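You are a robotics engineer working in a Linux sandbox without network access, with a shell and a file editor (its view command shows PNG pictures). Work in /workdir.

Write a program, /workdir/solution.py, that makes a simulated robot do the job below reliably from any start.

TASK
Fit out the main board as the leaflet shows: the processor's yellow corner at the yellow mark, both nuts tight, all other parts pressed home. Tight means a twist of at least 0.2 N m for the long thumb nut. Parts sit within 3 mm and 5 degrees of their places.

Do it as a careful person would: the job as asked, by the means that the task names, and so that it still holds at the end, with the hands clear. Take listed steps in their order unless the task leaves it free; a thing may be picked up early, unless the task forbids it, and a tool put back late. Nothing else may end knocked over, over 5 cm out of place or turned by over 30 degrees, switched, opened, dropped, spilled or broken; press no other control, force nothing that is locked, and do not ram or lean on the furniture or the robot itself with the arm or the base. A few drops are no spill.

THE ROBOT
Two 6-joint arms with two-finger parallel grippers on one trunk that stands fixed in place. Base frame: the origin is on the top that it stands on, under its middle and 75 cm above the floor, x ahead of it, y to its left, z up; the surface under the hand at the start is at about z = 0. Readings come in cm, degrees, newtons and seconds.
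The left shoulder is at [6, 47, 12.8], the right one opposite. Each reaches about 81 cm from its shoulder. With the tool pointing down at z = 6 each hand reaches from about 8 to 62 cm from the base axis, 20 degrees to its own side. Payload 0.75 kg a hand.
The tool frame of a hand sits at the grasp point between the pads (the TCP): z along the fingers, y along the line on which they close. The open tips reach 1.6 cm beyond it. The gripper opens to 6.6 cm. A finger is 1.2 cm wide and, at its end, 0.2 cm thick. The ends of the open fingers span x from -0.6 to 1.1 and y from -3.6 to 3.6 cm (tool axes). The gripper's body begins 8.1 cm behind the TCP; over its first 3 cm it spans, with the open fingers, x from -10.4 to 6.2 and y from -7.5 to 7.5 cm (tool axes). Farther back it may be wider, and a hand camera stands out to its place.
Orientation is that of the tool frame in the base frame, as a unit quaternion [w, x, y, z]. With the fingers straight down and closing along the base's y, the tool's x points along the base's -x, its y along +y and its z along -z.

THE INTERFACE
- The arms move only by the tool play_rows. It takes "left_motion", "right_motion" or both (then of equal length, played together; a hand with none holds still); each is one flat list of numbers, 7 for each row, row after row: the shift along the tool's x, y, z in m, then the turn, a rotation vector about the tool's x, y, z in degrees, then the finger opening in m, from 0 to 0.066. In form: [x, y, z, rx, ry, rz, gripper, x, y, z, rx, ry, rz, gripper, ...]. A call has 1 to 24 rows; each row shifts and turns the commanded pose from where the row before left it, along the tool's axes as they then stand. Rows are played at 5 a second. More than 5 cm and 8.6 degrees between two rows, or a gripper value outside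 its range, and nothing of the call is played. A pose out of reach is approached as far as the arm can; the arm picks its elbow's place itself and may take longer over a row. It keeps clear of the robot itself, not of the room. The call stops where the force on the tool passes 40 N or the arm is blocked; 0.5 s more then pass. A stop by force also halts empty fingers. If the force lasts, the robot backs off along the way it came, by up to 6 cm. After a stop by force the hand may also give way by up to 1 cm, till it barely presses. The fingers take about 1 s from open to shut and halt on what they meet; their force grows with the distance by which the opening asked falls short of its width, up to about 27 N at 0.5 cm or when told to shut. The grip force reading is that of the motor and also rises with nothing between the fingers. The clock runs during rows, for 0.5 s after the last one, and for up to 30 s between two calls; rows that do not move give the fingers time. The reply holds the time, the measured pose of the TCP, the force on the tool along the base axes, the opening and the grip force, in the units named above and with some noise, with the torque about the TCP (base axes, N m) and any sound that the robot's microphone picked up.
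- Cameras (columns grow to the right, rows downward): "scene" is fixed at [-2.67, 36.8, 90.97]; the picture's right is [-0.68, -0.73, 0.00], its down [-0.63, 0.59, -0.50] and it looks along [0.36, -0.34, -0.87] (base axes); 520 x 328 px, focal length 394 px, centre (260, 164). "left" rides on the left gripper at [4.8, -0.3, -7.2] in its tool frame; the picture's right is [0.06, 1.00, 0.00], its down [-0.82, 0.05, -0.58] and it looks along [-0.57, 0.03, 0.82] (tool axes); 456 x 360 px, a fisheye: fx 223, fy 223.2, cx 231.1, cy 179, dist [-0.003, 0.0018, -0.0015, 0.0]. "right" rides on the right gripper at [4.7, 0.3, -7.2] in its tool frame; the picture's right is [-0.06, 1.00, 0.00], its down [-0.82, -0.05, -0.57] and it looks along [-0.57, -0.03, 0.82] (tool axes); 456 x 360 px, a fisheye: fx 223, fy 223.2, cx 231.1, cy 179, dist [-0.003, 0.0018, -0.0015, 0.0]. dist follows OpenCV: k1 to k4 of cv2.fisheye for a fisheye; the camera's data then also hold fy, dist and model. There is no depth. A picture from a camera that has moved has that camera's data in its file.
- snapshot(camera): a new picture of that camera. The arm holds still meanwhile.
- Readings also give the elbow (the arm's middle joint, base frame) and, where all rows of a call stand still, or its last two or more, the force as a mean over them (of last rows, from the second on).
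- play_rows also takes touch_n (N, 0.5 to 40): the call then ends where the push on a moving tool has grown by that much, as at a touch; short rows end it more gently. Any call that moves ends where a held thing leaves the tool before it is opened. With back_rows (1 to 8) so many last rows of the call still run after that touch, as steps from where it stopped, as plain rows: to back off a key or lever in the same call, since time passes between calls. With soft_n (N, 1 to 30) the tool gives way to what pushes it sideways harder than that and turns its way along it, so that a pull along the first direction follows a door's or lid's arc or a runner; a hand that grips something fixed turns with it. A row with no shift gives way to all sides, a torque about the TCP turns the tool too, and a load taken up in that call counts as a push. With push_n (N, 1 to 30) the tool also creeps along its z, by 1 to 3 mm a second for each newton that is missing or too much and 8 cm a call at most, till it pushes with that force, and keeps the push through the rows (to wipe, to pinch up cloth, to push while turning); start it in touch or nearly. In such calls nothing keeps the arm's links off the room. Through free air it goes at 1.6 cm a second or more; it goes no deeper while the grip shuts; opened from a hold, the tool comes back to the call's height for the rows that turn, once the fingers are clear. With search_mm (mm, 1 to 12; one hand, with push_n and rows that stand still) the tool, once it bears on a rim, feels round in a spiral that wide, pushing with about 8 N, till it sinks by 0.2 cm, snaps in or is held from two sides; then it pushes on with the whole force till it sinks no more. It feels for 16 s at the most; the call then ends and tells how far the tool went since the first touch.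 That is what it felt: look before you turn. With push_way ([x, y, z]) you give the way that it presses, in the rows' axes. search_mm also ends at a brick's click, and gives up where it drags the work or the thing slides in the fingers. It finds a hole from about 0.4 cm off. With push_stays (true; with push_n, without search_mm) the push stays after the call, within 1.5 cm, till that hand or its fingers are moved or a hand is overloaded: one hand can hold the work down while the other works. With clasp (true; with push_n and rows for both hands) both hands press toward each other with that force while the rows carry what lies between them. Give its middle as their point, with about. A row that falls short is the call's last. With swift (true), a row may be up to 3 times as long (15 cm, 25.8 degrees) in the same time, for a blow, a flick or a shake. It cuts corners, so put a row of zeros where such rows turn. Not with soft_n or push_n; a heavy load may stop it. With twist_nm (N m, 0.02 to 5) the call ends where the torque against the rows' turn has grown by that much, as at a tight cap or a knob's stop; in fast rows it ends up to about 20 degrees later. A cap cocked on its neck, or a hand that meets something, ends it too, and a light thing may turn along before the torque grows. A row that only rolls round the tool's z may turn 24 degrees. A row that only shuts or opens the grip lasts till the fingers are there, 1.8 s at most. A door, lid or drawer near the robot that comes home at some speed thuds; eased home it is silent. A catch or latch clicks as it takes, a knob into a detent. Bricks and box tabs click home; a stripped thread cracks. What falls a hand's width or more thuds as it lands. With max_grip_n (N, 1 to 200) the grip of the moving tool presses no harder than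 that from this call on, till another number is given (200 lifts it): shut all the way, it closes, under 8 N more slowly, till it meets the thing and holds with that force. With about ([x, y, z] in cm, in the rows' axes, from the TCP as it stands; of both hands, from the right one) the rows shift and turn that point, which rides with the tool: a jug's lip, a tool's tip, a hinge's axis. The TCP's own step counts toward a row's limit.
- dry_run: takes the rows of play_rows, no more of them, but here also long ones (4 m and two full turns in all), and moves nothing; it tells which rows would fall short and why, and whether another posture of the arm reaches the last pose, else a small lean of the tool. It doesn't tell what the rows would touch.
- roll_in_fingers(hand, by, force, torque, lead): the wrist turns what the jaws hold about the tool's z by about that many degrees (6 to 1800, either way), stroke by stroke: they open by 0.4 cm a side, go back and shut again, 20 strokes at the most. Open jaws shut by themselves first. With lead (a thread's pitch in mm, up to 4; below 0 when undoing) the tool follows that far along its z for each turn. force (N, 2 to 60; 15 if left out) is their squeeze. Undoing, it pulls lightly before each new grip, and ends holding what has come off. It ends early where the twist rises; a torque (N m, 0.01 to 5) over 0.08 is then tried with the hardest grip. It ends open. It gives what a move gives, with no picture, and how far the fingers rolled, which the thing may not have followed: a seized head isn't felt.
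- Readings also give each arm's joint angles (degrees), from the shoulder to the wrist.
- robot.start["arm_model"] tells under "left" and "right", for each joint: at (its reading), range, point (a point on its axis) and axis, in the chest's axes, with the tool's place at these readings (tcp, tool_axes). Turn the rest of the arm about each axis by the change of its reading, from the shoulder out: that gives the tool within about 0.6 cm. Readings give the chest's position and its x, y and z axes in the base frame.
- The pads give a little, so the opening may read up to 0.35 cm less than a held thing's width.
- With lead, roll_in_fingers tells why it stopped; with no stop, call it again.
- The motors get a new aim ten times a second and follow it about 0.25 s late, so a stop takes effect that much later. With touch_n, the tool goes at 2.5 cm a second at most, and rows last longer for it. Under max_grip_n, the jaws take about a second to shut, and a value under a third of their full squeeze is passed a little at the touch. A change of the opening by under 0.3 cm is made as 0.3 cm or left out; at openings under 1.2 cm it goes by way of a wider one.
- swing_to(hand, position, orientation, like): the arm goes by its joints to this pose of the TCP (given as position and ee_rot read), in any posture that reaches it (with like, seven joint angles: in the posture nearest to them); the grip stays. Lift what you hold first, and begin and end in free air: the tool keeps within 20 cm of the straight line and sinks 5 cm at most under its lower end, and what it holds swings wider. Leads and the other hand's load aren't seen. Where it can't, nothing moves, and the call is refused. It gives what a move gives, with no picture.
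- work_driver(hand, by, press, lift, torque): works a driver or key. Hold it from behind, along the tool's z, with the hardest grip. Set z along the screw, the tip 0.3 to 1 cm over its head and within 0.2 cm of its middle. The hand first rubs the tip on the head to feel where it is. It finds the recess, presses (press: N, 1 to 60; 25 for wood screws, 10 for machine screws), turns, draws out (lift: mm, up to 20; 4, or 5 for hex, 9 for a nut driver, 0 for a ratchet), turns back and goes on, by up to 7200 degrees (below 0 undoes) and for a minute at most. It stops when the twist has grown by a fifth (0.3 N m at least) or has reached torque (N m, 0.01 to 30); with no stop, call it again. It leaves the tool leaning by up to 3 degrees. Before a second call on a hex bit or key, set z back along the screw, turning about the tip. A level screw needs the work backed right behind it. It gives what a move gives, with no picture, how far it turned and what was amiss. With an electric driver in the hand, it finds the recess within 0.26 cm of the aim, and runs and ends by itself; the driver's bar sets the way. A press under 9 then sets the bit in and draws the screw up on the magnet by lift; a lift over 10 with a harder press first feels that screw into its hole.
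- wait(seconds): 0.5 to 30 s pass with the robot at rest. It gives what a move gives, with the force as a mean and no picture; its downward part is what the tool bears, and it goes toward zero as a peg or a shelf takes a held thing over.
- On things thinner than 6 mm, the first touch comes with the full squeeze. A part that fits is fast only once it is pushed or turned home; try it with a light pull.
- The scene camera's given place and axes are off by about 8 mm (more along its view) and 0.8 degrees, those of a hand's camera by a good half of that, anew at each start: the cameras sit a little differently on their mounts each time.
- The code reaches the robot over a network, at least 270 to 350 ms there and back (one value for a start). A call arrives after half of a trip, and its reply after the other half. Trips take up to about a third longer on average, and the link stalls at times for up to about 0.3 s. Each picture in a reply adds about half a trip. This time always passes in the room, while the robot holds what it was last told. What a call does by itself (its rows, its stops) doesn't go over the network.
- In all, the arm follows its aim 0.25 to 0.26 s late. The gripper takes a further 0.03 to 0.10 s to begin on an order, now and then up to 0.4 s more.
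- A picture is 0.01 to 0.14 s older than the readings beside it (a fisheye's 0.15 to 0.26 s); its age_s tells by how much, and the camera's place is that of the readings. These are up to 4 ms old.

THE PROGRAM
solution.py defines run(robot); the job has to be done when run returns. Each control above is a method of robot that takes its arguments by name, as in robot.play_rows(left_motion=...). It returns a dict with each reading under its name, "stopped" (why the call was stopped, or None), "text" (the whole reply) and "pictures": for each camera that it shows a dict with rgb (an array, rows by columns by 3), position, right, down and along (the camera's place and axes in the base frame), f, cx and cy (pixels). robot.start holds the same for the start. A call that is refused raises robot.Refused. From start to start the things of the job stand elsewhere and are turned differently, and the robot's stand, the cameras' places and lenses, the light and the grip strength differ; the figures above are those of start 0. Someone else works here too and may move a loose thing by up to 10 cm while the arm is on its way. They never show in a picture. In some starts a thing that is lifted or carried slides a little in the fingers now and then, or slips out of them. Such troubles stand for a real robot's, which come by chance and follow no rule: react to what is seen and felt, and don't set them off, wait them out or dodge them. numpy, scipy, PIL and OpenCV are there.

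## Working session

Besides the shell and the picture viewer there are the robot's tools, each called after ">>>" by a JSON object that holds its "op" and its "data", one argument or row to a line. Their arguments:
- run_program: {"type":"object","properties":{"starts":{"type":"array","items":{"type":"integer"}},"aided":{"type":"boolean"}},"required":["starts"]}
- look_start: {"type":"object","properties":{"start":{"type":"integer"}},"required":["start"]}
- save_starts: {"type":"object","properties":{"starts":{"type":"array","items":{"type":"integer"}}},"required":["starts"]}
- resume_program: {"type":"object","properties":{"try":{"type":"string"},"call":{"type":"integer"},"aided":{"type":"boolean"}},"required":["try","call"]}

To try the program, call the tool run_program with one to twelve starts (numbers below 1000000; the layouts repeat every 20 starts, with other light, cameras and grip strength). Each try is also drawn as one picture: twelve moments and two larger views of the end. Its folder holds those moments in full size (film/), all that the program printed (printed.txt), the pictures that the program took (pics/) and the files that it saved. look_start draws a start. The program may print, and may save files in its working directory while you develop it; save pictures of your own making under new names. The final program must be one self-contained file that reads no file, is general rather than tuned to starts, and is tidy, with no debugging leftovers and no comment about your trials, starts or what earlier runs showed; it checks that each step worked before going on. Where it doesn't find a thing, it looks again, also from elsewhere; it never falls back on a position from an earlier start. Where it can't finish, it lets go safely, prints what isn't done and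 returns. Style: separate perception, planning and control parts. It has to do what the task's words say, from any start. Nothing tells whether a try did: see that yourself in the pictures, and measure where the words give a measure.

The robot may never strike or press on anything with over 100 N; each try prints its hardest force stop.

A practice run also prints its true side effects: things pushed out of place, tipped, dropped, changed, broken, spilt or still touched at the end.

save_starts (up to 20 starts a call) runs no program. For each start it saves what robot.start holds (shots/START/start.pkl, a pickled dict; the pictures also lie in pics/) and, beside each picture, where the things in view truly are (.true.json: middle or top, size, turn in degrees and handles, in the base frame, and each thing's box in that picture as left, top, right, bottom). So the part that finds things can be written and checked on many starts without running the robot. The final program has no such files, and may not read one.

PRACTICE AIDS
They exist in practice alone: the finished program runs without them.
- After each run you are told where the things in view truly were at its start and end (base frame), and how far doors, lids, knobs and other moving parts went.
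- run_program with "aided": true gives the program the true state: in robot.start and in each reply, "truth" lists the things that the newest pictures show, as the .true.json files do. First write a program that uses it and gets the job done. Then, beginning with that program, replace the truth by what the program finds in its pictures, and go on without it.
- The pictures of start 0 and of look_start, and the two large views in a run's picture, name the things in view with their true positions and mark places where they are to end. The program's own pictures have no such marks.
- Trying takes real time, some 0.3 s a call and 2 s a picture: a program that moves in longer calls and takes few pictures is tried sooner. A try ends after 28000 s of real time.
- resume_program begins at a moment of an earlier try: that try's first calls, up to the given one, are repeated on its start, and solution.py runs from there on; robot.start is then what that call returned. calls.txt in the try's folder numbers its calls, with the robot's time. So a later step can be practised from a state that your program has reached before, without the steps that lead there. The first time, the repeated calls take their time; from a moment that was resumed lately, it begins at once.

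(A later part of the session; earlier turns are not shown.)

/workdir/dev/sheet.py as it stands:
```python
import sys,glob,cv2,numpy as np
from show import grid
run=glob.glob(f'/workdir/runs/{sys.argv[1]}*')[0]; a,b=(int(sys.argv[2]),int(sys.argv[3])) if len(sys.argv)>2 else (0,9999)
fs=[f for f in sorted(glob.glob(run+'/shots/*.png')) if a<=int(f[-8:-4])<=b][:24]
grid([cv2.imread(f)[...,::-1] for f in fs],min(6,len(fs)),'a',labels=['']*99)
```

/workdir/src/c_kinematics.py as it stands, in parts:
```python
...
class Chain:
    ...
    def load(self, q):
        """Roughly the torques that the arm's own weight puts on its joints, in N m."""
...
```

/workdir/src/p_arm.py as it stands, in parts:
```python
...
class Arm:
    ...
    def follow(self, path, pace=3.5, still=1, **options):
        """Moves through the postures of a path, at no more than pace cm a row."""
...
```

```bash
cd /workdir; cat > dev/lg.sh <<'EOF'
#!/bin/bash
# usage: lg.sh RUN [all]
f=$(ls -d /workdir/runs/$1*|head -1)/log.txt
if [ -z "$2" ]; then grep -v "^   glide\|^CHECKPOINT" $f; else grep -v "^CHECKPOINT" $f; fi | sed -e "s/stopped in row [0-9]* ([a-z]* hand): //; s/it sank and bears again, or is held from two sides/SANK/; s/the [a-z]* tool went since the first touch/went/; s/play_rows //; s/'[a-z]*_motion': [0-9]*, //; s/located True//; s/True sup//; s/'//g" | cut -c1-${W:-170}
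EOF
chmod +x dev/lg.sh; dev/lg.sh 018_start1; echo; dev/lg.sh 018_start3
```

```text
unsure []
STEP 0 processor call 42 t 81.5 13:20:21
  at [ -3.86 -19.52   1.87] up [-0.02 -0.04  1.  ] True
 > 42 pick r w3.8 t2 c1.9
  confirm True True  [0.00 0.01 0.01 | 0.7 -0.2 -0.2] T err[0.04 -0.01 -0.02] yaw -90/0 tilt 0/2
  held  0.59 n 244  [-0.09 0.03 -0.07 | 0.0 -0.2 0.2] w 3.68 T err[0.05 0.01 -0.06] yaw -90/0 tilt 0/2
 > 50 seat r w3.8 t0 c1.1
  held  0.57 n 242  [0.02 0.02 -0.02 | -0.1 0.3 -0.1] w 3.68 T err[0.04 0.06 -0.06] yaw -90/-0 tilt 1/1
  confirm True True  [0.01 0.05 0.01 | -0.7 0.5 -0.2] T err[0.09 0.01 -0.03] yaw -90/-0 tilt 0/1
STEP 9 heat sink call 57 t 119.5 13:21:11
  at [ 11.76 -32.48   2.34] up [ 0. -0.  1.] True
 > 57 pick r w6.0 t15 c0.4
  confirm True True located False [0.00 0.00 -0.01 | -0.2 -0.1 -0.0] T err[0.06 0.02 0.04] yaw 105/15 tilt 0/0
  held  0.61 n 219 located False [0.07 0.02 -0.03 | -0.1 -0.6 -0.3] w 5.96 T err[0.00 0.13 -0.05] yaw 106/16 tilt 0/1
 > 65 seat r w6.0 t16 c0.2
  held  0.70 n 215  [-0.00 0.01 -0.03 | 0.2 -0.1 -0.0] w 5.96 T err[0.08 0.07 -0.05] yaw 90/0 tilt 1/1
   push from [0.09 0.05 1.76 | 0.2 -0.1 -0.3]
   [70] {push_n: 9, search_mm: 4}   went: [0.14, 0.01, -0.08]
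   pushed to [0.08 0.13 0.02 | 3.1 -2.0 0.6] False [ 4.   4.8 -3.9]
  confirm True False  [-0.01 -0.16 0.07 | -3.5 2.1 -0.5] T err[0.02 -0.01 0.07] yaw 90/0 tilt 0/0
STEP 10 first nut call 74 t 165.4 13:22:39
  at [  0.54 -20.32   1.82] up [0.69 0.7  0.18] True
 > 74 pick r w2.4 t19 c4.4
  confirm True True  [-0.01 0.01 -0.02 | -0.2 -0.2 -0.5] T err[0.03 -0.02 0.01] yaw -148/-58 tilt 80/79
  held  0.89 n 67  [-0.09 0.02 -0.08 | 1.5 2.7 1.3] w 2.22 T err[0.02 0.00 -0.20] yaw -147/-58 tilt 79/82
 > 83 stage r w2.4 t63lo c3.9 @-21,19 up[-0.0, 0.0, 1.0]
  held  0.56 n 63  [-0.04 0.01 0.00 | 1.1 -0.1 1.0] w 2.22 T err[0.01 0.03 0.01] yaw -57/29 tilt 2/0
  confirm True True  [-0.04 0.04 0.06 | 0.4 -0.3 1.5] T err[-0.06 -0.06 -0.05] yaw -56/31 tilt 0/0
  at [-20.96  19.04   1.85] up [0.   0.01 1.  ] True
 > 91 pick l w2.4 t0 c1.0
  confirm True True  [-0.01 0.00 -0.01 | -1.2 1.5 -4.3] T err[-0.02 -0.02 -0.06] yaw -56/-168 tilt 0/2
  held  0.81 n 66  [-0.05 0.01 -0.04 | -0.3 0.3 -9.6] w 2.38 T err[0.00 0.02 -0.00] yaw -56/-159 tilt 1/2
 > 100 seat l w2.4 t1 c0.2
  held  0.63 n 66  [0.02 -0.00 0.00 | -0.1 -0.0 -0.6] w 2.38 T err[0.09 0.10 -0.01] yaw -18/-119 tilt 1/1
   push from [-0.20 -0.05 1.27 | 0.2 0.0 0.5]
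   [104] {push_n: 9, search_mm: 4} SANK; SYNC  went: [-0.08, 0.29, -0.8]
   pushed to [-0.24 0.17 0.38 | -2.6 -1.9 1.0] False [ 1.1 -0.9 -1.4]
   [105] roll_in_fingers {hand: left, by: 1800, force: 15, torque: 0.3, lead: 1.0} the force on the tool changed by as much as was asked; SYNC  fingers rolled: 171.0 / st
   rolled to [-0.40 0.15 4.18 | 1.9 -3.4 -160.6] [ 12.8 -15.2   4.1]
   [107] roll_in_fingers {hand: left, by: 1800, force: 15, torque: 0.3, lead: 1.0} the jaws are shut, and hold nothing  fingers rolled: 0.0 / strokes: 0
   rolled to [-0.46 0.16 3.63 | 1.8 -3.4 -160.6] [ 15.6 -19.    4.2]
   [109] roll_in_fingers {hand: left, by: 1800, force: 15, torque: 0.3, lead: 1.0} the jaws are shut, and hold nothing  fingers rolled: 0.0 / strokes: 0
   rolled to [-0.49 0.19 3.40 | 1.8 -3.4 -160.6] [ 15.2 -19.    3.4]
   [111] roll_in_fingers {hand: left, by: 1800, force: 15, torque: 0.3, lead: 1.0} the jaws are shut, and hold nothing  fingers rolled: 0.0 / strokes: 0
   rolled to [-0.56 0.22 3.12 | 1.8 -3.4 -160.6] [ 15.4 -19.4   3.3]
  confirm False False  [0.00 0.00 0.00 | 0.0 0.0 0.0] T err[-0.56 0.30 2.43] yaw 162/79 tilt 0/3
!! 115 first nut: the part is not in its seat
 > locate 115 [1.64  0.798 3.   ]
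  at [2.24 0.53 6.86] up [ 0.01 -0.    1.  ] True
 > 119 pick l w2.4 t0 c0.9
  confirm True True  [0.02 0.01 0.01 | -0.1 -0.2 -1.4] T err[0.05 0.04 -0.04] yaw 162/-114 tilt 0/0
   [128] {left_motion: 5} the force on the tool passed its limit at 40 N (the readings are from after the stop); SYNC  
!! 128 first nut: the hand was stopped
   [129] {left_motion: 4} the force on the tool passed its limit at 40 N (the readings are from after the stop); SYNC  
!! 129 first nut: the hand was stopped
   [130] {left_motion: 5} the held thing left the tool; SYNC  
!! 130 first nut: the hand was stopped
FAILED first nut

unsure []
STEP 0 processor call 42 t 78.4 13:20:14
  at [ -3.88 -19.5    1.87] up [-0.   -0.01  1.  ] True
 > 42 pick r w3.8 t1 c1.8
  confirm True True  [-0.00 0.00 0.04 | -0.3 1.1 -0.1] T err[0.02 0.00 0.01] yaw -90/-0 tilt 0/2
  held  0.52 n 247  [-0.03 0.04 -0.05 | 0.2 0.1 -0.2] w 3.68 T err[0.02 0.01 -0.03] yaw -90/0 tilt 0/2
 > 50 seat r w3.8 t0 c0.9
  held  0.57 n 241  [0.02 0.02 -0.00 | 0.0 -0.4 -0.1] w 3.68 T err[0.07 -0.03 -0.00] yaw -90/0 tilt 1/1
  confirm True True  [0.00 0.03 -0.07 | -0.5 0.3 -0.1] T err[0.03 0.00 -0.05] yaw -90/-0 tilt 0/1
STEP 9 heat sink call 61 t 120.4 13:21:05
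  at [ 16.27 -30.01   2.1 ] up [-0.1   0.08  0.99] True
 > 61 pick r w6.0 t7 c0.5
  confirm True True  [0.00 0.02 0.01 | 0.4 -0.1 -0.1] T err[0.07 -0.01 0.02] yaw 129/40 tilt 8/7
  held  0.57 n 287  [-0.01 0.00 -0.04 | -0.2 -0.7 0.1] w 5.94 T err[0.05 0.05 0.05] yaw 130/40 tilt 8/8
 > 70 seat r w6.0 t1 c0.2
  held  0.58 n 252  [0.05 0.00 0.04 | 0.0 1.0 0.0] w 5.94 T err[0.08 0.02 -0.03] yaw -90/-180 tilt 1/1
   push from [-0.04 -0.02 1.88 | -0.1 0.1 0.0]
   [76] {push_n: 9, search_mm: 4}   went: [0.09, -0.04, -0.1]
   pushed to [0.05 -0.03 -0.08 | 3.1 -1.4 0.7] False [7.3 8.6 0.1]
  confirm True True  [-0.02 -0.02 0.13 | -4.2 1.7 -0.2] T err[0.09 0.09 0.03] yaw -90/-180 tilt 0/1
STEP 12 fan call 80 t 177.1 13:22:46
  at [  1.5  -35.83   1.57] up [-0.01 -0.    1.  ] True
 > 80 pick r w5.4 t15 c0.6
  confirm True True  [0.01 0.00 0.01 | 0.0 0.0 0.1] T err[0.00 -0.03 -0.02] yaw -95/175 tilt 0/0
  held  0.91 n 119  [-0.03 -0.02 -0.08 | 0.1 -0.3 -0.1] w 5.28 T err[-0.01 -0.01 -0.03] yaw -94/176 tilt 0/0
 > 89 seat r w5.4 t15 c0.2
  held  0.56 n 120  [0.01 0.03 0.00 | 0.1 -0.3 -0.2] w 5.28 T err[0.04 -0.02 0.02] yaw 90/0 tilt 1/1
   push from [0.02 0.08 0.37 | -0.1 0.0 -0.5]
   [95] {push_n: 9, search_mm: 4} SANK; SYNC  went: [-0.02, 0.02, -0.12] / heard: snap
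   pushed to [0.03 0.09 -0.00 | 0.5 -0.4 -0.4] True [-4.9 -6.1 -1.6]
  confirm True False  [0.06 0.02 0.08 | -1.0 0.3 0.2] T err[0.03 0.02 0.03] yaw 90/-0 tilt 0/1
STEP 13 first memory module call 98 t 217.3 13:23:40
  at [ -9.52 -25.02   2.72] up [ 0.01 -0.    1.  ] True
 > 98 pick r w0.7 t0 c0.4
  confirm True True  [0.04 0.02 0.00 | 0.1 -0.4 -0.1] T err[0.01 -0.01 0.12] yaw -90/-0 tilt 0/1
  held  0.82 n 91  [-0.03 0.01 -0.02 | 0.2 -0.5 -0.0] w 0.60 T err[-0.05 0.00 0.02] yaw -89/0 tilt 1/1
 > 106 seat r w0.7 t1 c0.1
  held  0.56 n 92  [-0.01 0.00 0.01 | 0.1 0.0 -0.0] w 0.60 T err[0.01 -0.03 -0.04] yaw -90/0 tilt 0/1
   push from [0.14 0.13 0.93 | 0.6 -0.2 -0.1]
   [111] {push_n: 9, search_mm: 4} SANK; SYNC  went: [-0.09, -0.25, -0.29]
   pushed to [-0.01 0.02 0.23 | 2.9 -1.2 0.1] False [3.1 5.5 1.4]
   push from [-0.01 0.02 0.23 | 2.9 -1.2 0.1]
   [112] {push_n: 14}   
   pushed to [0.02 0.08 0.21 | 4.2 -1.9 -0.0] False [2.  2.5 4.6]
   push from [0.02 0.08 0.21 | 4.2 -1.9 -0.0]
   [114] {push_n: 20}   heard: snap
   pushed to [0.04 0.15 -0.04 | 6.0 -3.0 0.0] True [1.2 1.8 4.3]
  confirm True True  [0.03 -0.36 -0.04 | -7.8 -0.1 -0.2] T err[0.10 -0.14 -0.17] yaw -90/0 tilt 3/4
STEP 14 second memory module call 118 t 260.1 13:24:58
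  at [-14.09 -24.98   2.73] up [ 0.01 -0.    1.  ] True
 > 118 pick r w0.7 t1 c0.5
  confirm True True  [0.02 -0.00 0.00 | -0.0 -0.4 0.0] T err[0.02 0.02 0.13] yaw -90/-0 tilt 0/1
  held  0.82 n 92  [-0.01 0.01 0.00 | 0.3 -1.1 -0.2] w 0.60 T err[-0.01 0.01 0.01] yaw -90/-0 tilt 1/1
 > 126 seat r w0.7 t1 c0.2
  held  0.56 n 92  [-0.00 -0.00 0.02 | -0.0 -0.1 -0.1] w 0.60 T err[0.01 0.03 -0.01] yaw -90/-0 tilt 1/1
   push from [-0.04 -0.18 0.74 | -0.2 0.1 0.3]
   [131] {push_n: 9, search_mm: 4}   went: [-0.03, 0.1, -0.5]
   pushed to [-0.02 0.15 0.05 | 1.5 -0.5 0.1] False [ 0.5  2.3 -2.2]
   push from [-0.02 0.15 0.05 | 1.5 -0.5 0.1]
   [133] {push_n: 14}   heard: snap
   pushed to [-0.00 0.18 -0.06 | 3.4 -1.5 0.0] True [-3.4 -3.4 -4.8]
  confirm True True  [-0.01 -0.34 -0.06 | -4.9 0.3 -0.1] T err[-0.02 -0.10 -0.21] yaw -90/0 tilt 2/2
STEP 15 red card call 137 t 304.5 13:26:17
  at [16.22 30.77  1.1 ] up [-0.05 -1.   -0.06] True
 > 137 pick l w1.8 t12 c7.8
  confirm True True  [0.00 0.02 -0.05 | -0.1 0.0 -0.0] T err[0.02 -0.02 -0.15] yaw 0/-54 tilt 94/93
  held  0.62 n 141  [0.10 0.00 -0.00 | 0.2 -0.6 0.0] w 1.68 T err[0.03 0.10 -0.10] yaw 3/-53 tilt 94/94
 > 146 hand  r w0.8 t45 c7.4
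  held  0.81 n 139  [-0.02 -0.01 -0.04 | -0.1 0.5 0.1] w 1.68 T err[0.04 0.09 -0.00] yaw 112/90 tilt 101/101
  held  0.74 n 92  [-0.01 0.05 0.02 | 0.6 0.9 -0.4] w 0.70 T err[0.03 -0.03 0.15] yaw 112/91 tilt 101/101
 > 159 hand  l w0.8 t45 c3.8
  held  0.71 n 111  [0.01 -0.02 0.00 | 0.0 0.5 0.1] w 0.68 T err[0.05 -0.05 0.01] yaw 1/91 tilt 46/45
  held  0.85 n 47  [-0.01 0.04 -0.04 | 0.6 -0.6 0.1] w 0.68 T err[0.08 -0.02 0.12] yaw 1/91 tilt 46/44
 > 172 seat l w0.8 t1 c0.1
  held  0.69 n 57  [0.03 -0.00 -0.01 | -0.1 -0.3 0.0] w 0.68 T err[0.01 0.10 -0.14] yaw -90/-0 tilt 2/0
   push from [-0.06 -0.10 0.82 | -0.2 -0.0 -0.3]
   [178] {push_n: 9, search_mm: 4} SANK; SYNC  went: [0.11, -0.15, -0.38] / heard: snap
   pushed to [0.13 -0.31 0.05 | -0.9 -0.6 -0.1] True [ 0.1  0.3 -0.7]
  confirm True True  [-0.36 0.24 0.37 | 1.7 3.6 0.1] T err[-0.17 0.02 0.19] yaw -90/0 tilt 3/3
!! 181 red card: the part does not sit as it should
  at [-3.57  6.92  6.19] up [-0.05  0.01  1.  ] True
 > 181 pick l w0.8 t3 c0.5
  confirm True True  [0.20 -0.04 -0.25 | -0.4 -0.5 -0.0] T err[0.00 0.00 -0.06] yaw -90/0 tilt 3/3
   [189] {left_motion: 7}   heard: pop
  held  0.55 n 71  [0.03 0.01 0.01 | 0.1 -1.5 0.3] w 0.68 T err[-0.02 0.06 -0.19] yaw -90/-0 tilt 2/4
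 > 190 seat l w0.8 t2 c0.1
  held  0.56 n 73  [-0.01 -0.02 0.01 | -0.2 -0.2 -0.1] w 0.68 T err[0.02 0.08 -0.07] yaw -90/-0 tilt 2/0
   push from [0.04 0.02 0.75 | -0.1 -0.2 0.3]
   [195] {push_n: 9, search_mm: 4}   went: [-0.24, -0.39, -0.5]
   pushed to [-0.12 -0.52 -0.06 | -1.1 -1.6 0.8] False [-6.1  6.9  4.1]
   push from [-0.12 -0.52 -0.06 | -1.1 -1.6 0.8]
   [197] {push_n: 14}   
   pushed to [-0.03 -0.76 -0.11 | -2.4 -2.4 0.3] False [-4.8  7.8  3.3]
   push from [-0.03 -0.76 -0.11 | -2.4 -2.4 0.3]
   [199] {push_n: 20}   
   pushed to [0.06 -1.06 -0.17 | -4.2 -3.7 -0.6] False [-4.7  5.6  3.6]
   push from [0.06 -1.06 -0.17 | -4.2 -3.7 -0.6]
   [201] {push_n: 26}   
   pushed to [0.21 -1.20 -0.20 | -6.1 -5.3 -0.6] False [-1.3  1.8  7.1]
   push from [0.21 -1.20 -0.20 | -6.1 -5.3 -0.6]
   [203] {push_n: 30}   
   pushed to [0.36 -1.23 -0.19 | -7.9 -6.8 -0.8] False [-3.7  5.8  5.4]
!! 204 red card: the part did not snap home
  held  0.47 n 70  [-0.07 0.04 -0.27 | 0.7 -7.7 -0.9] w 0.60 T err[-0.18 -0.32 -0.34] yaw -90/-0 tilt 5/7
 > 206 seat l w0.8 t10 c1.2
  held  0.49 n 71  [0.01 0.01 -0.03 | 0.2 0.2 -0.2] w 0.60 T err[-0.14 -0.26 -0.35] yaw -89/0 tilt 11/1
   push from [-0.02 0.06 0.59 | 0.4 0.2 0.1]
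   [210] {push_n: 9, search_mm: 4}   went: [-0.25, 0.24, -0.33]
   pushed to [-0.33 0.37 -0.65 | -0.5 -0.8 0.7] False [ 1.5 -1.3  0. ]
   push from [-0.33 0.37 -0.65 | -0.5 -0.8 0.7]
   [212] {push_n: 14}   
   pushed to [-0.22 0.30 -0.66 | -2.1 -2.0 0.7] False [ 2.8 -4.   1.5]
   push from [-0.22 0.30 -0.66 | -2.1 -2.0 0.7]
   [214] {push_n: 20}   
   pushed to [-0.04 0.24 -0.65 | -4.2 -3.8 0.7] False [ 2.7 -2.9  0.5]
   push from [-0.04 0.24 -0.65 | -4.2 -3.8 0.7]
   [216] {push_n: 26}   
   pushed to [0.12 0.22 -0.65 | -6.6 -5.7 0.8] False [ 1.  -1.1 -1.1]
   push from [0.12 0.22 -0.65 | -6.6 -5.7 0.8]
   [218] {push_n: 30}   
   pushed to [0.30 0.28 -0.66 | -8.7 -7.5 0.9] False [ 2.6 -4.6  1. ]
!! 219 red card: the part did not snap home
  held  0.62 n 68  [0.05 0.02 -0.63 | 0.2 -8.1 0.4] w 0.50 T err[0.06 -0.08 -0.09] yaw -91/-0 tilt 4/8
 > 221 seat l w0.8 t18 c4.4
  held  0.64 n 71  [-0.01 -0.02 0.01 | -0.2 -1.2 0.1] w 0.50 T err[0.02 -0.14 -0.03] yaw -90/-0 tilt 4/1
   push from [0.00 -0.12 0.83 | -0.2 0.2 0.0]
   [226] {push_n: 9, search_mm: 4} SANK; SYNC  went: [0.1, -0.2, -0.6] / heard: snap
   pushed to [0.26 -0.40 -0.02 | -1.1 -1.2 -0.4] True [-2.3  4.2 -0.5]
  confirm True True  [-0.11 0.31 0.27 | 2.3 1.1 0.5] T err[0.06 0.08 0.03] yaw -90/0 tilt 3/1
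!! 229 red card: the part does not sit as it should
FAILED red card
```

```bash
cd /workdir; grep -n "\[105\]" runs/018_start1/log.txt; sed -n 100,112p runs/018_start1/calls.txt | cut -c1-250; cat runs/018_start1/printed.txt | tail; cd dev; python sheet.py 018_start1 74 130; python - <<'EOF'
import pickle,numpy as np
np.set_printoptions(precision=1,suppress=True)
f=open('/workdir/runs/018_start1/follow.pkl','rb')
while 1:
    try: r=pickle.load(f)
    except EOFError: break
    if 100<r[0]<122: print(r[0],np.degrees(r[2]),np.degrees(r[5]),np.degrees(r[6]))
EOF
```

```text
69:   [105] roll_in_fingers {'hand': 'left', 'by': 1800, 'force': 15, 'torque': 0.3, 'lead': 1.0} the force on the tool changed by as much as was asked; SYNC  fingers rolled: 171.0 / strokes: 3
100 225.9 s snapshot
101 229.2 s play_rows
102 229.6 s snapshot
103 231.9 s play_rows
104 241.8 s play_rows
105 294.3 s roll_in_fingers
106 295.4 s swing_to
107 299.9 s roll_in_fingers
108 301.2 s swing_to
109 303.7 s roll_in_fingers
110 304.7 s swing_to
111 307.2 s roll_in_fingers
112 308.3 s swing_to
101 [-65.1  -7.4 131.2  -1.   57.2  11.8] [-51.8  45.   44.3   0.8  91.9 -14.5] [-0.2 -1.6  0.2 -0.2 -0.2 -0.2]
103 [-51.8  45.   44.3   0.8  91.9 -14.5] [-52.4  44.   47.4   0.8  89.  -15. ] [-0.1 -1.6  0.  -0.2 -0.2 -0.2]
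114 [-52.5  40.1  50.9   0.9  87.6 146.1] [-52.5  40.3  45.    0.7  93.5 146.2] [-0.1 -1.5 -0.4 -0.2  0.  -0.2]
116 [-52.5  40.3  45.    0.7  93.5 146.2] [-62.4  25.9  74.7  22.5  64.7 154.2] [-0.1 -1.2 -0.4  0.1 -0.1 -0.1]
118 [-62.4  25.9  74.7  22.5  64.7 154.2] [-36.5  47.6  40.9 -23.2  98.8 164.8] [-0.1 -1.2 -0.7 -0.2  0.1 -0.3]
121 [-36.5  47.6  40.9 -23.2  98.8 164.8] [-52.2  44.8  39.9   0.7  95.3 -32.4] [-0.  -1.2 -0.5 -0.2  0.2  0. ]
```

View /workdir/v/a.png

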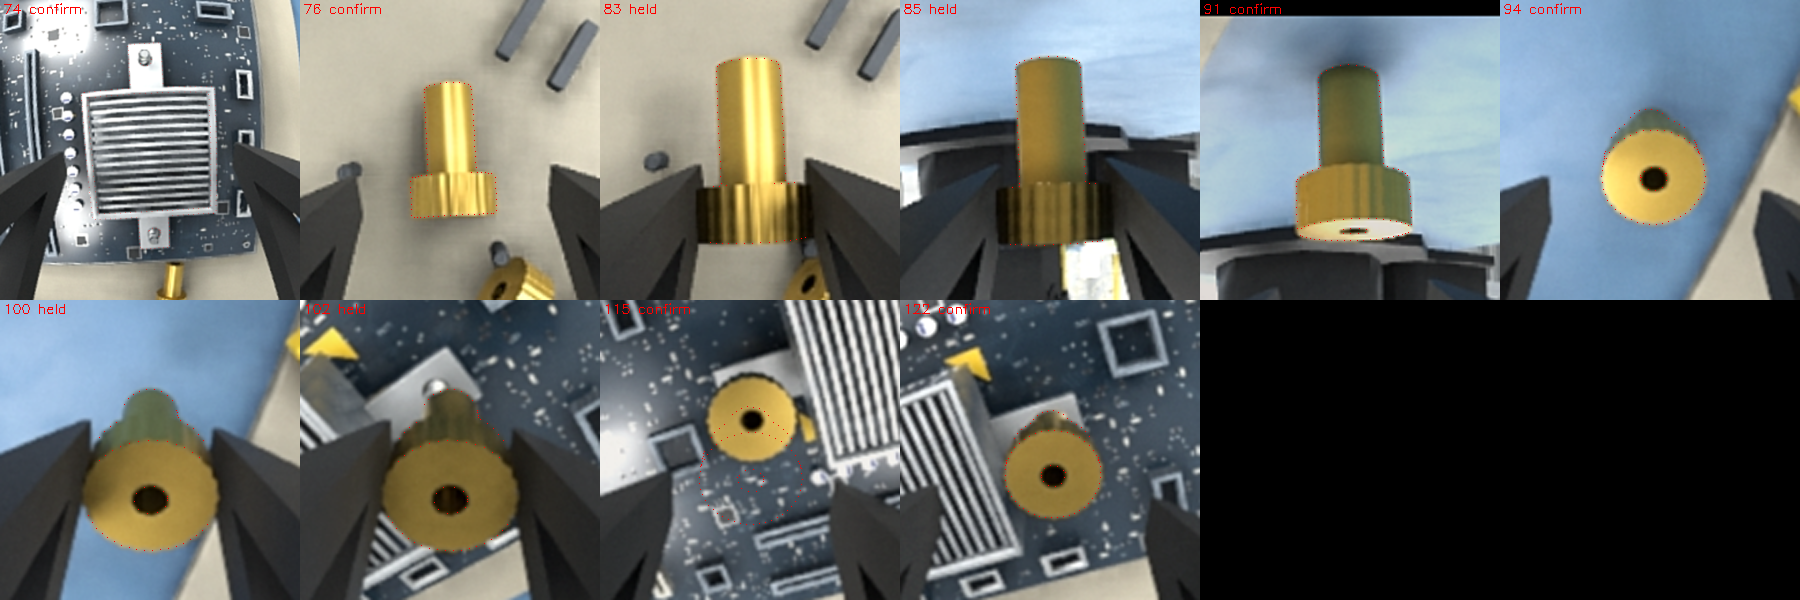

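```bash
cd /workdir; dev/lg.sh 018_start1 all | sed -n '/> 91 pick/,/> 119 pick/p' | grep glide; cd dev; python - <<'EOF'
import pickle,numpy as np
np.set_printoptions(precision=2,suppress=True,linewidth=200)
for run in ('018_start1','018_start3'):
  f=open(f'/workdir/runs/{run}/follow.pkl','rb'); print(run)
  while 1:
    try: r=pickle.load(f)
    except EOFError: break
    if r[1]=='left' and r[0]<125 and run[-1]=='1' or run[-1]=='3' and 135<r[0]<180 and r[1]=='left': print(r[0],'dq',np.degrees(r[5]-r[2]).round(0),'e',np.degrees(r[4]-r[5]),'load',r[7][1:5])
EOF
```

```text
   glide 95 err [-0.04 -0.03 0.12 | -0.1 0.0 -0.1] F [ 0.3 -2.1  5.7]
   glide 96 err [-0.00 0.08 0.04 | -0.0 -0.0 -0.1] F [ 0.2 -1.8  5.6]
   glide 97 err [0.03 -0.01 0.06 | -0.1 -0.1 -0.1] F [ 1.6 -2.4  6.4]
   glide 99 err [-0.03 0.12 -0.20 | 0.3 0.1 -0.1] F [ 0.3 -0.5 -9.6]
   glide 103 err [-0.20 -0.06 -0.15 | 0.2 0.0 0.5] F [ 19.3 -24.6   2.6]
   glide 114 err [-0.09 0.02 -0.10 | -0.1 0.2 -0.1] F [-14.1  18.7  -6.4]
018_start1
4 dq [  1.  24. -20. -12.   6.  -2.] e [ 0.22 -0.41 -0.46 -0.46 -0.09  0.04] load [ 7.53  3.34  0.09 -0.09]
6 dq [ 6.  8. -6.  4.  1. 24.] e [ 0.07 -0.5  -0.64  0.08 -0.03  0.41] load [ 8.03  3.33  0.06 -0.11]
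8 dq [ -18.    3.   -5.   21.   -8. -101.] e [ 0.13 -0.39 -0.95  0.    0.06 -0.06] load [ 8.21  3.35 -0.21 -0.07]
10 dq [ 22. -13.  25. -27. -33.  50.] e [-0.03 -2.31  0.4  -0.27 -0.47  0.14] load [7.66 3.66 0.09 0.22]
12 dq [ 26.  13. -20. -18.  33. -53.] e [-0.1  -0.08 -1.37 -0.5   0.55 -0.41] load [ 8.16  3.3   0.32 -0.12]
14 dq [ -4. -19.  26.  29. -17.  31.] e [-0.24 -1.89 -0.01  0.41 -0.26 -0.07] load [ 6.98  3.45 -0.02  0.01]
16 dq [  3. -37.  50.  -3.  -9. 103.] e [ 0.34 -1.16  0.11 -0.01 -0.27  0.22] load [3.3  3.32 0.06 0.04]
18 dq [  0.  38. -36. -27.  27. -54.] e [ 0.03 -0.52 -0.62 -0.42  0.25 -0.13] load [ 6.51  2.96  0.31 -0.31]
20 dq [-37. -20.  26.  33.   1.  26.] e [-0.21 -1.18  0.15  0.05  0.11  0.23] load [ 4.49  2.75 -0.04 -0.38]
22 dq [-18. -20.  13.   5. -28.   3.] e [ 0.08 -1.25  0.2   0.02 -0.33  0.27] load [ 3.01  3.33 -0.09  0.04]
24 dq [ 21.  24. -21. -40.  -1. -81.] e [ 0.22 -0.3  -0.82 -0.44  0.13  0.04] load [ 5.28  3.17  0.3  -0.1 ]
26 dq [ 19. -25.   2.  34.  19. 105.] e [ 0.21 -1.11 -0.03  0.    0.22  0.15] load [3.08 3.52 0.   0.06]
93 dq [-37.   8.  26.   2. -34.   4.] e [-0.02 -0.45 -0.04 -0.12  0.22  0.38] load [ 3.36  2.94 -0.01  0.05]
95 dq [ 2.  1.  2. -2. -4.  8.] e [ 0.26 -0.27  0.05 -0.25 -0.05  0.27] load [3.38 2.82 0.02 0.05]
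96 dq [ 0.  1.  1. -0. -2.  0.] e [ 0.15 -0.15 -0.14 -0.22  0.02  0.07] load [3.41 2.75 0.02 0.05]
97 dq [-0.  1.  0.  0. -1. -0.] e [-0.02 -0.12 -0.07 -0.27  0.04  0.14] load [3.45 2.71 0.02 0.06]
99 dq [-0. -4. -3.  0.  6. -0.] e [-0.02 -1.18 -1.03 -0.11  0.51  0.29] load [3.31 2.92 0.02 0.05]
101 dq [ 13.  52. -87.   2.  35. -26.] e [-0.18 -1.05  0.05 -0.08 -0.22 -0.39] load [ 8.36  3.5  -0.03  0.05]
103 dq [-1. -1.  3. -0. -3. -0.] e [-0.06 -2.54  0.21 -0.41 -0.25  0.11] load [ 8.31  3.51 -0.03  0.06]
114 dq [ 0.  0. -6. -0.  6.  0.] e [-0.09 -0.5  -0.88  0.08  0.25 -0.24] load [ 7.98  3.41  0.03 -0.04]
116 dq [-10. -14.  30.  22. -29.   8.] e [-0.24 -1.95 -0.05  0.32 -0.29  0.02] load [ 7.05  3.53 -0.22  0.1 ]
118 dq [ 26.  22. -34. -46.  34.  11.] e [ 0.06 -0.3  -1.18 -0.42  0.33 -0.19] load [ 8.3   3.3   0.28 -0.14]
121 dq [ -16.   -3.   -1.   24.   -4. -197.] e [-0.09 -2.09 -0.5  -0.07  0.02 -0.02] load [ 8.34  3.49 -0.04  0.05]
123 dq [-0. -0.  4.  0. -3.  2.] e [ 0.2  -2.04  0.12 -0.12 -0.25  0.24] load [ 8.32  3.5  -0.04  0.05]
124 dq [ 0.  0.  2.  0. -2.  0.] e [ 0.19 -0.29 -0.42 -0.14  0.18  0.08] load [ 8.33  3.5  -0.04  0.04]
018_start3
139 dq [  9.  51. -31.  12. -22. 115.] e [-0.11  0.37 -2.03  0.04  0.6   0.27] load [ 7.52  3.28 -0.07 -0.01]
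141 dq [ 0.  2. -0. -1. -1.  0.] e [-0.07  0.06 -0.56  0.24 -0.25  0.13] load [ 7.6   3.25 -0.07 -0.01]
142 dq [ 0.  1.  0.  0. -1. -0.] e [-0.11 -0.3   0.14  0.29 -0.49 -0.42] load [ 7.64  3.24 -0.07 -0.01]
143 dq [ 0. -0.  1. -0. -1. -0.] e [-0.27 -1.86 -0.21  0.39 -0.02 -0.45] load [ 7.62  3.22 -0.07 -0.  ]
145 dq [-0. -2. -2. -1.  4.  1.] e [-0.27 -1.88 -1.05  0.21  0.26  0.26] load [ 7.55  3.31 -0.07  0.  ]
148 dq [ -32.  -31.   33.  -53.  -30. -147.] e [-0.57  0.28 -0.68  0.14 -0.28 -0.66] load [5.26 3.68 0.24 0.26]
158 dq [ 4. -8.  1.  3.  8. -2.] e [-0.08 -0.98 -0.29  0.02  0.2  -0.39] load [4.53 3.78 0.27 0.28]
160 dq [ 19. -12.  -3.  39.  44.  33.] e [ 0.18 -0.76 -0.64  0.25 -0.28  0.23] load [3.09 3.52 0.   0.06]
163 dq [ -19.   12.   -3.  -35.  -39. -129.] e [-0.36 -0.02 -1.26  0.18  0.05 -0.85] load [4.53 3.77 0.29 0.25]
164 dq [-3.  4. -0. -1. -4. -1.] e [-0.31  0.32 -1.41  0.23  0.18 -0.44] load [4.9  3.75 0.28 0.25]
166 dq [-1.  3. -0. -0. -2.  1.] e [-0.17  0.31 -1.27 -0.44 -0.29  0.4 ] load [5.14 3.72 0.27 0.24]
167 dq [-0.  2. -1. -0. -1.  0.] e [-0.26  0.12 -0.9  -0.63 -0.32  0.6 ] load [5.29 3.71 0.27 0.24]
168 dq [-0.  0. -0. -0. -1.  0.] e [-0.25  0.27 -0.18 -0.79 -0.43  0.59] load [5.33 3.71 0.26 0.24]
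174 dq [  2.  19. -19.  36.  34.  73.] e [ 0.03  0.02 -1.17 -0.04  0.39  0.21] load [ 6.76  3.36 -0.04  0.01]
176 dq [ 0.  0.  0. -0. -0.  0.] e [ 0.04  0.02 -0.26  0.12 -0.04 -0.12] load [ 6.77  3.35 -0.04  0.01]
177 dq [-0.  0.  1.  0. -1. -0.] e [ 0.08  0.21 -0.39  0.02  0.08 -0.1 ] load [ 6.76  3.34 -0.04  0.01]
```

```bash
cd /workdir; cd dev; cat > fr.py <<'EOF'
import pickle,glob,sys,numpy as np
np.set_printoptions(precision=3,suppress=True,linewidth=200)
for run in sorted(sum([glob.glob(f'/workdir/runs/{a}*/follow.pkl') for a in sys.argv[1:]],[])):
  f=open(run,'rb'); R=[]
  while 1:
    try: R.append(pickle.load(f))
    except EOFError: break
  for side in ('left','right'):
    r=[x for x in R if x[1]==side]
    if len(r)<15: continue
    dq=np.degrees([x[5]-x[2] for x in r]); e=np.degrees([x[4]-x[5] for x in r]); L=np.array([x[7] for x in r]); last=np.degrees([x[3][-1]-x[3][0] for x in r])
    way=np.sign(np.where(np.abs(last)>0.1,last,dq)); out=[]
    for j in range(6):
        m=np.abs(dq[:,j])>0.3; l=L[m,j]; w=way[m,j]
        A=np.c_[np.ones(m.sum()),w] if j not in (1,) else np.c_[np.ones(m.sum()),w,l-5,w*(l-5)]
        k=np.linalg.lstsq(A,e[m,j],rcond=None)[0]; res=A@k-e[m,j]; out.append(f'{np.round(k,2)} r{1.48*np.median(np.abs(res)):.2f}')
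    print(run[14:26],side[0],len(r),' '.join(out))
EOF
python fr.py 018; cat /workdir/runs/018_start3/calls.txt | awk '{print $2,$4}' | awk 'NR>1{d[$2]+=$1-p;n[$2]++}{p=$1}END{for(k in d)print k,n[k],d[k]}'; ls -la --time-style=full-iso /workdir/runs/018_start3/pics | awk '{print $7,$9}' | sed -n '4,60p' | grep png | cut -c1-8,19- | tr '\n' ' '; ls -la /workdir/runs/018_start3/*.pkl | head -3
```

```text
018_start1/f l 27 [0.01 0.09] r0.20 [-0.92  0.6  -0.13  0.08] r0.19 [-0.36  0.4 ] r0.22 [-0.14  0.2 ] r0.14 [0.04 0.14] r0.24 [0.04 0.14] r0.18
018_start1/f r 39 [-0.02  0.08] r0.17 [-0.79  0.59 -0.18  0.12] r0.13 [-0.42  0.42] r0.26 [0.12 0.15] r0.20 [-0.08  0.18] r0.26 [0.01 0.19] r0.19
018_start3/f l 45 [-0.09  0.1 ] r0.14 [-0.54  0.62 -0.11  0.06] r0.37 [-0.46  0.51] r0.44 [0.01 0.12] r0.21 [0.   0.18] r0.28 [-0.03  0.25] r0.24
018_start3/f r 67 [0.01 0.05] r0.19 [-0.68  0.65 -0.21  0.08] r0.27 [-0.32  0.3 ] r0.37 [0.08 0.19] r0.22 [-0.07  0.12] r0.29 [0.03 0.13] r0.28
swing_to 16 17.3
snapshot 57 19.8
play_rows 155 472.9
00:00:00 000_left.png 00:00:00 000_right.png 00:00:00 000_scene.png 00:00:00 006_left.png 00:00:00 008_left.png 00:00:00 011_left.png 00:00:00 013_left.png 00:00:00 016_left.png 00:00:00 018_left.png 00:00:00 021_left.png 00:00:00 023_left.png 00:00:00 026_left.png 00:00:00 028_left.png 00:00:00 031_left.png 00:00:00 035_right.png 00:00:00 037_right.png 00:00:00 040_right.png 00:00:00 042_right.png 00:00:00 045_right.png 00:00:00 047_right.png 00:00:00 050_right.png 00:00:00 052_right.png 00:00:00 055_right.png 00:00:00 062_right.png 00:00:00 065_right.png 00:00:00 076_right.png 00:00:00 080_right.png 00:00:00 087_right.png -rw-r--r-- 1 agent agent 17874670 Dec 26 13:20 /workdir/runs/018_start3/cp_0.pkl
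-rw-r--r-- 1 agent agent 19193165 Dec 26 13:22 /workdir/runs/018_start3/cp_12.pkl
-rw-r--r-- 1 agent agent 19852404 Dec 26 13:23 /workdir/runs/018_start3/cp_13.pkl
```

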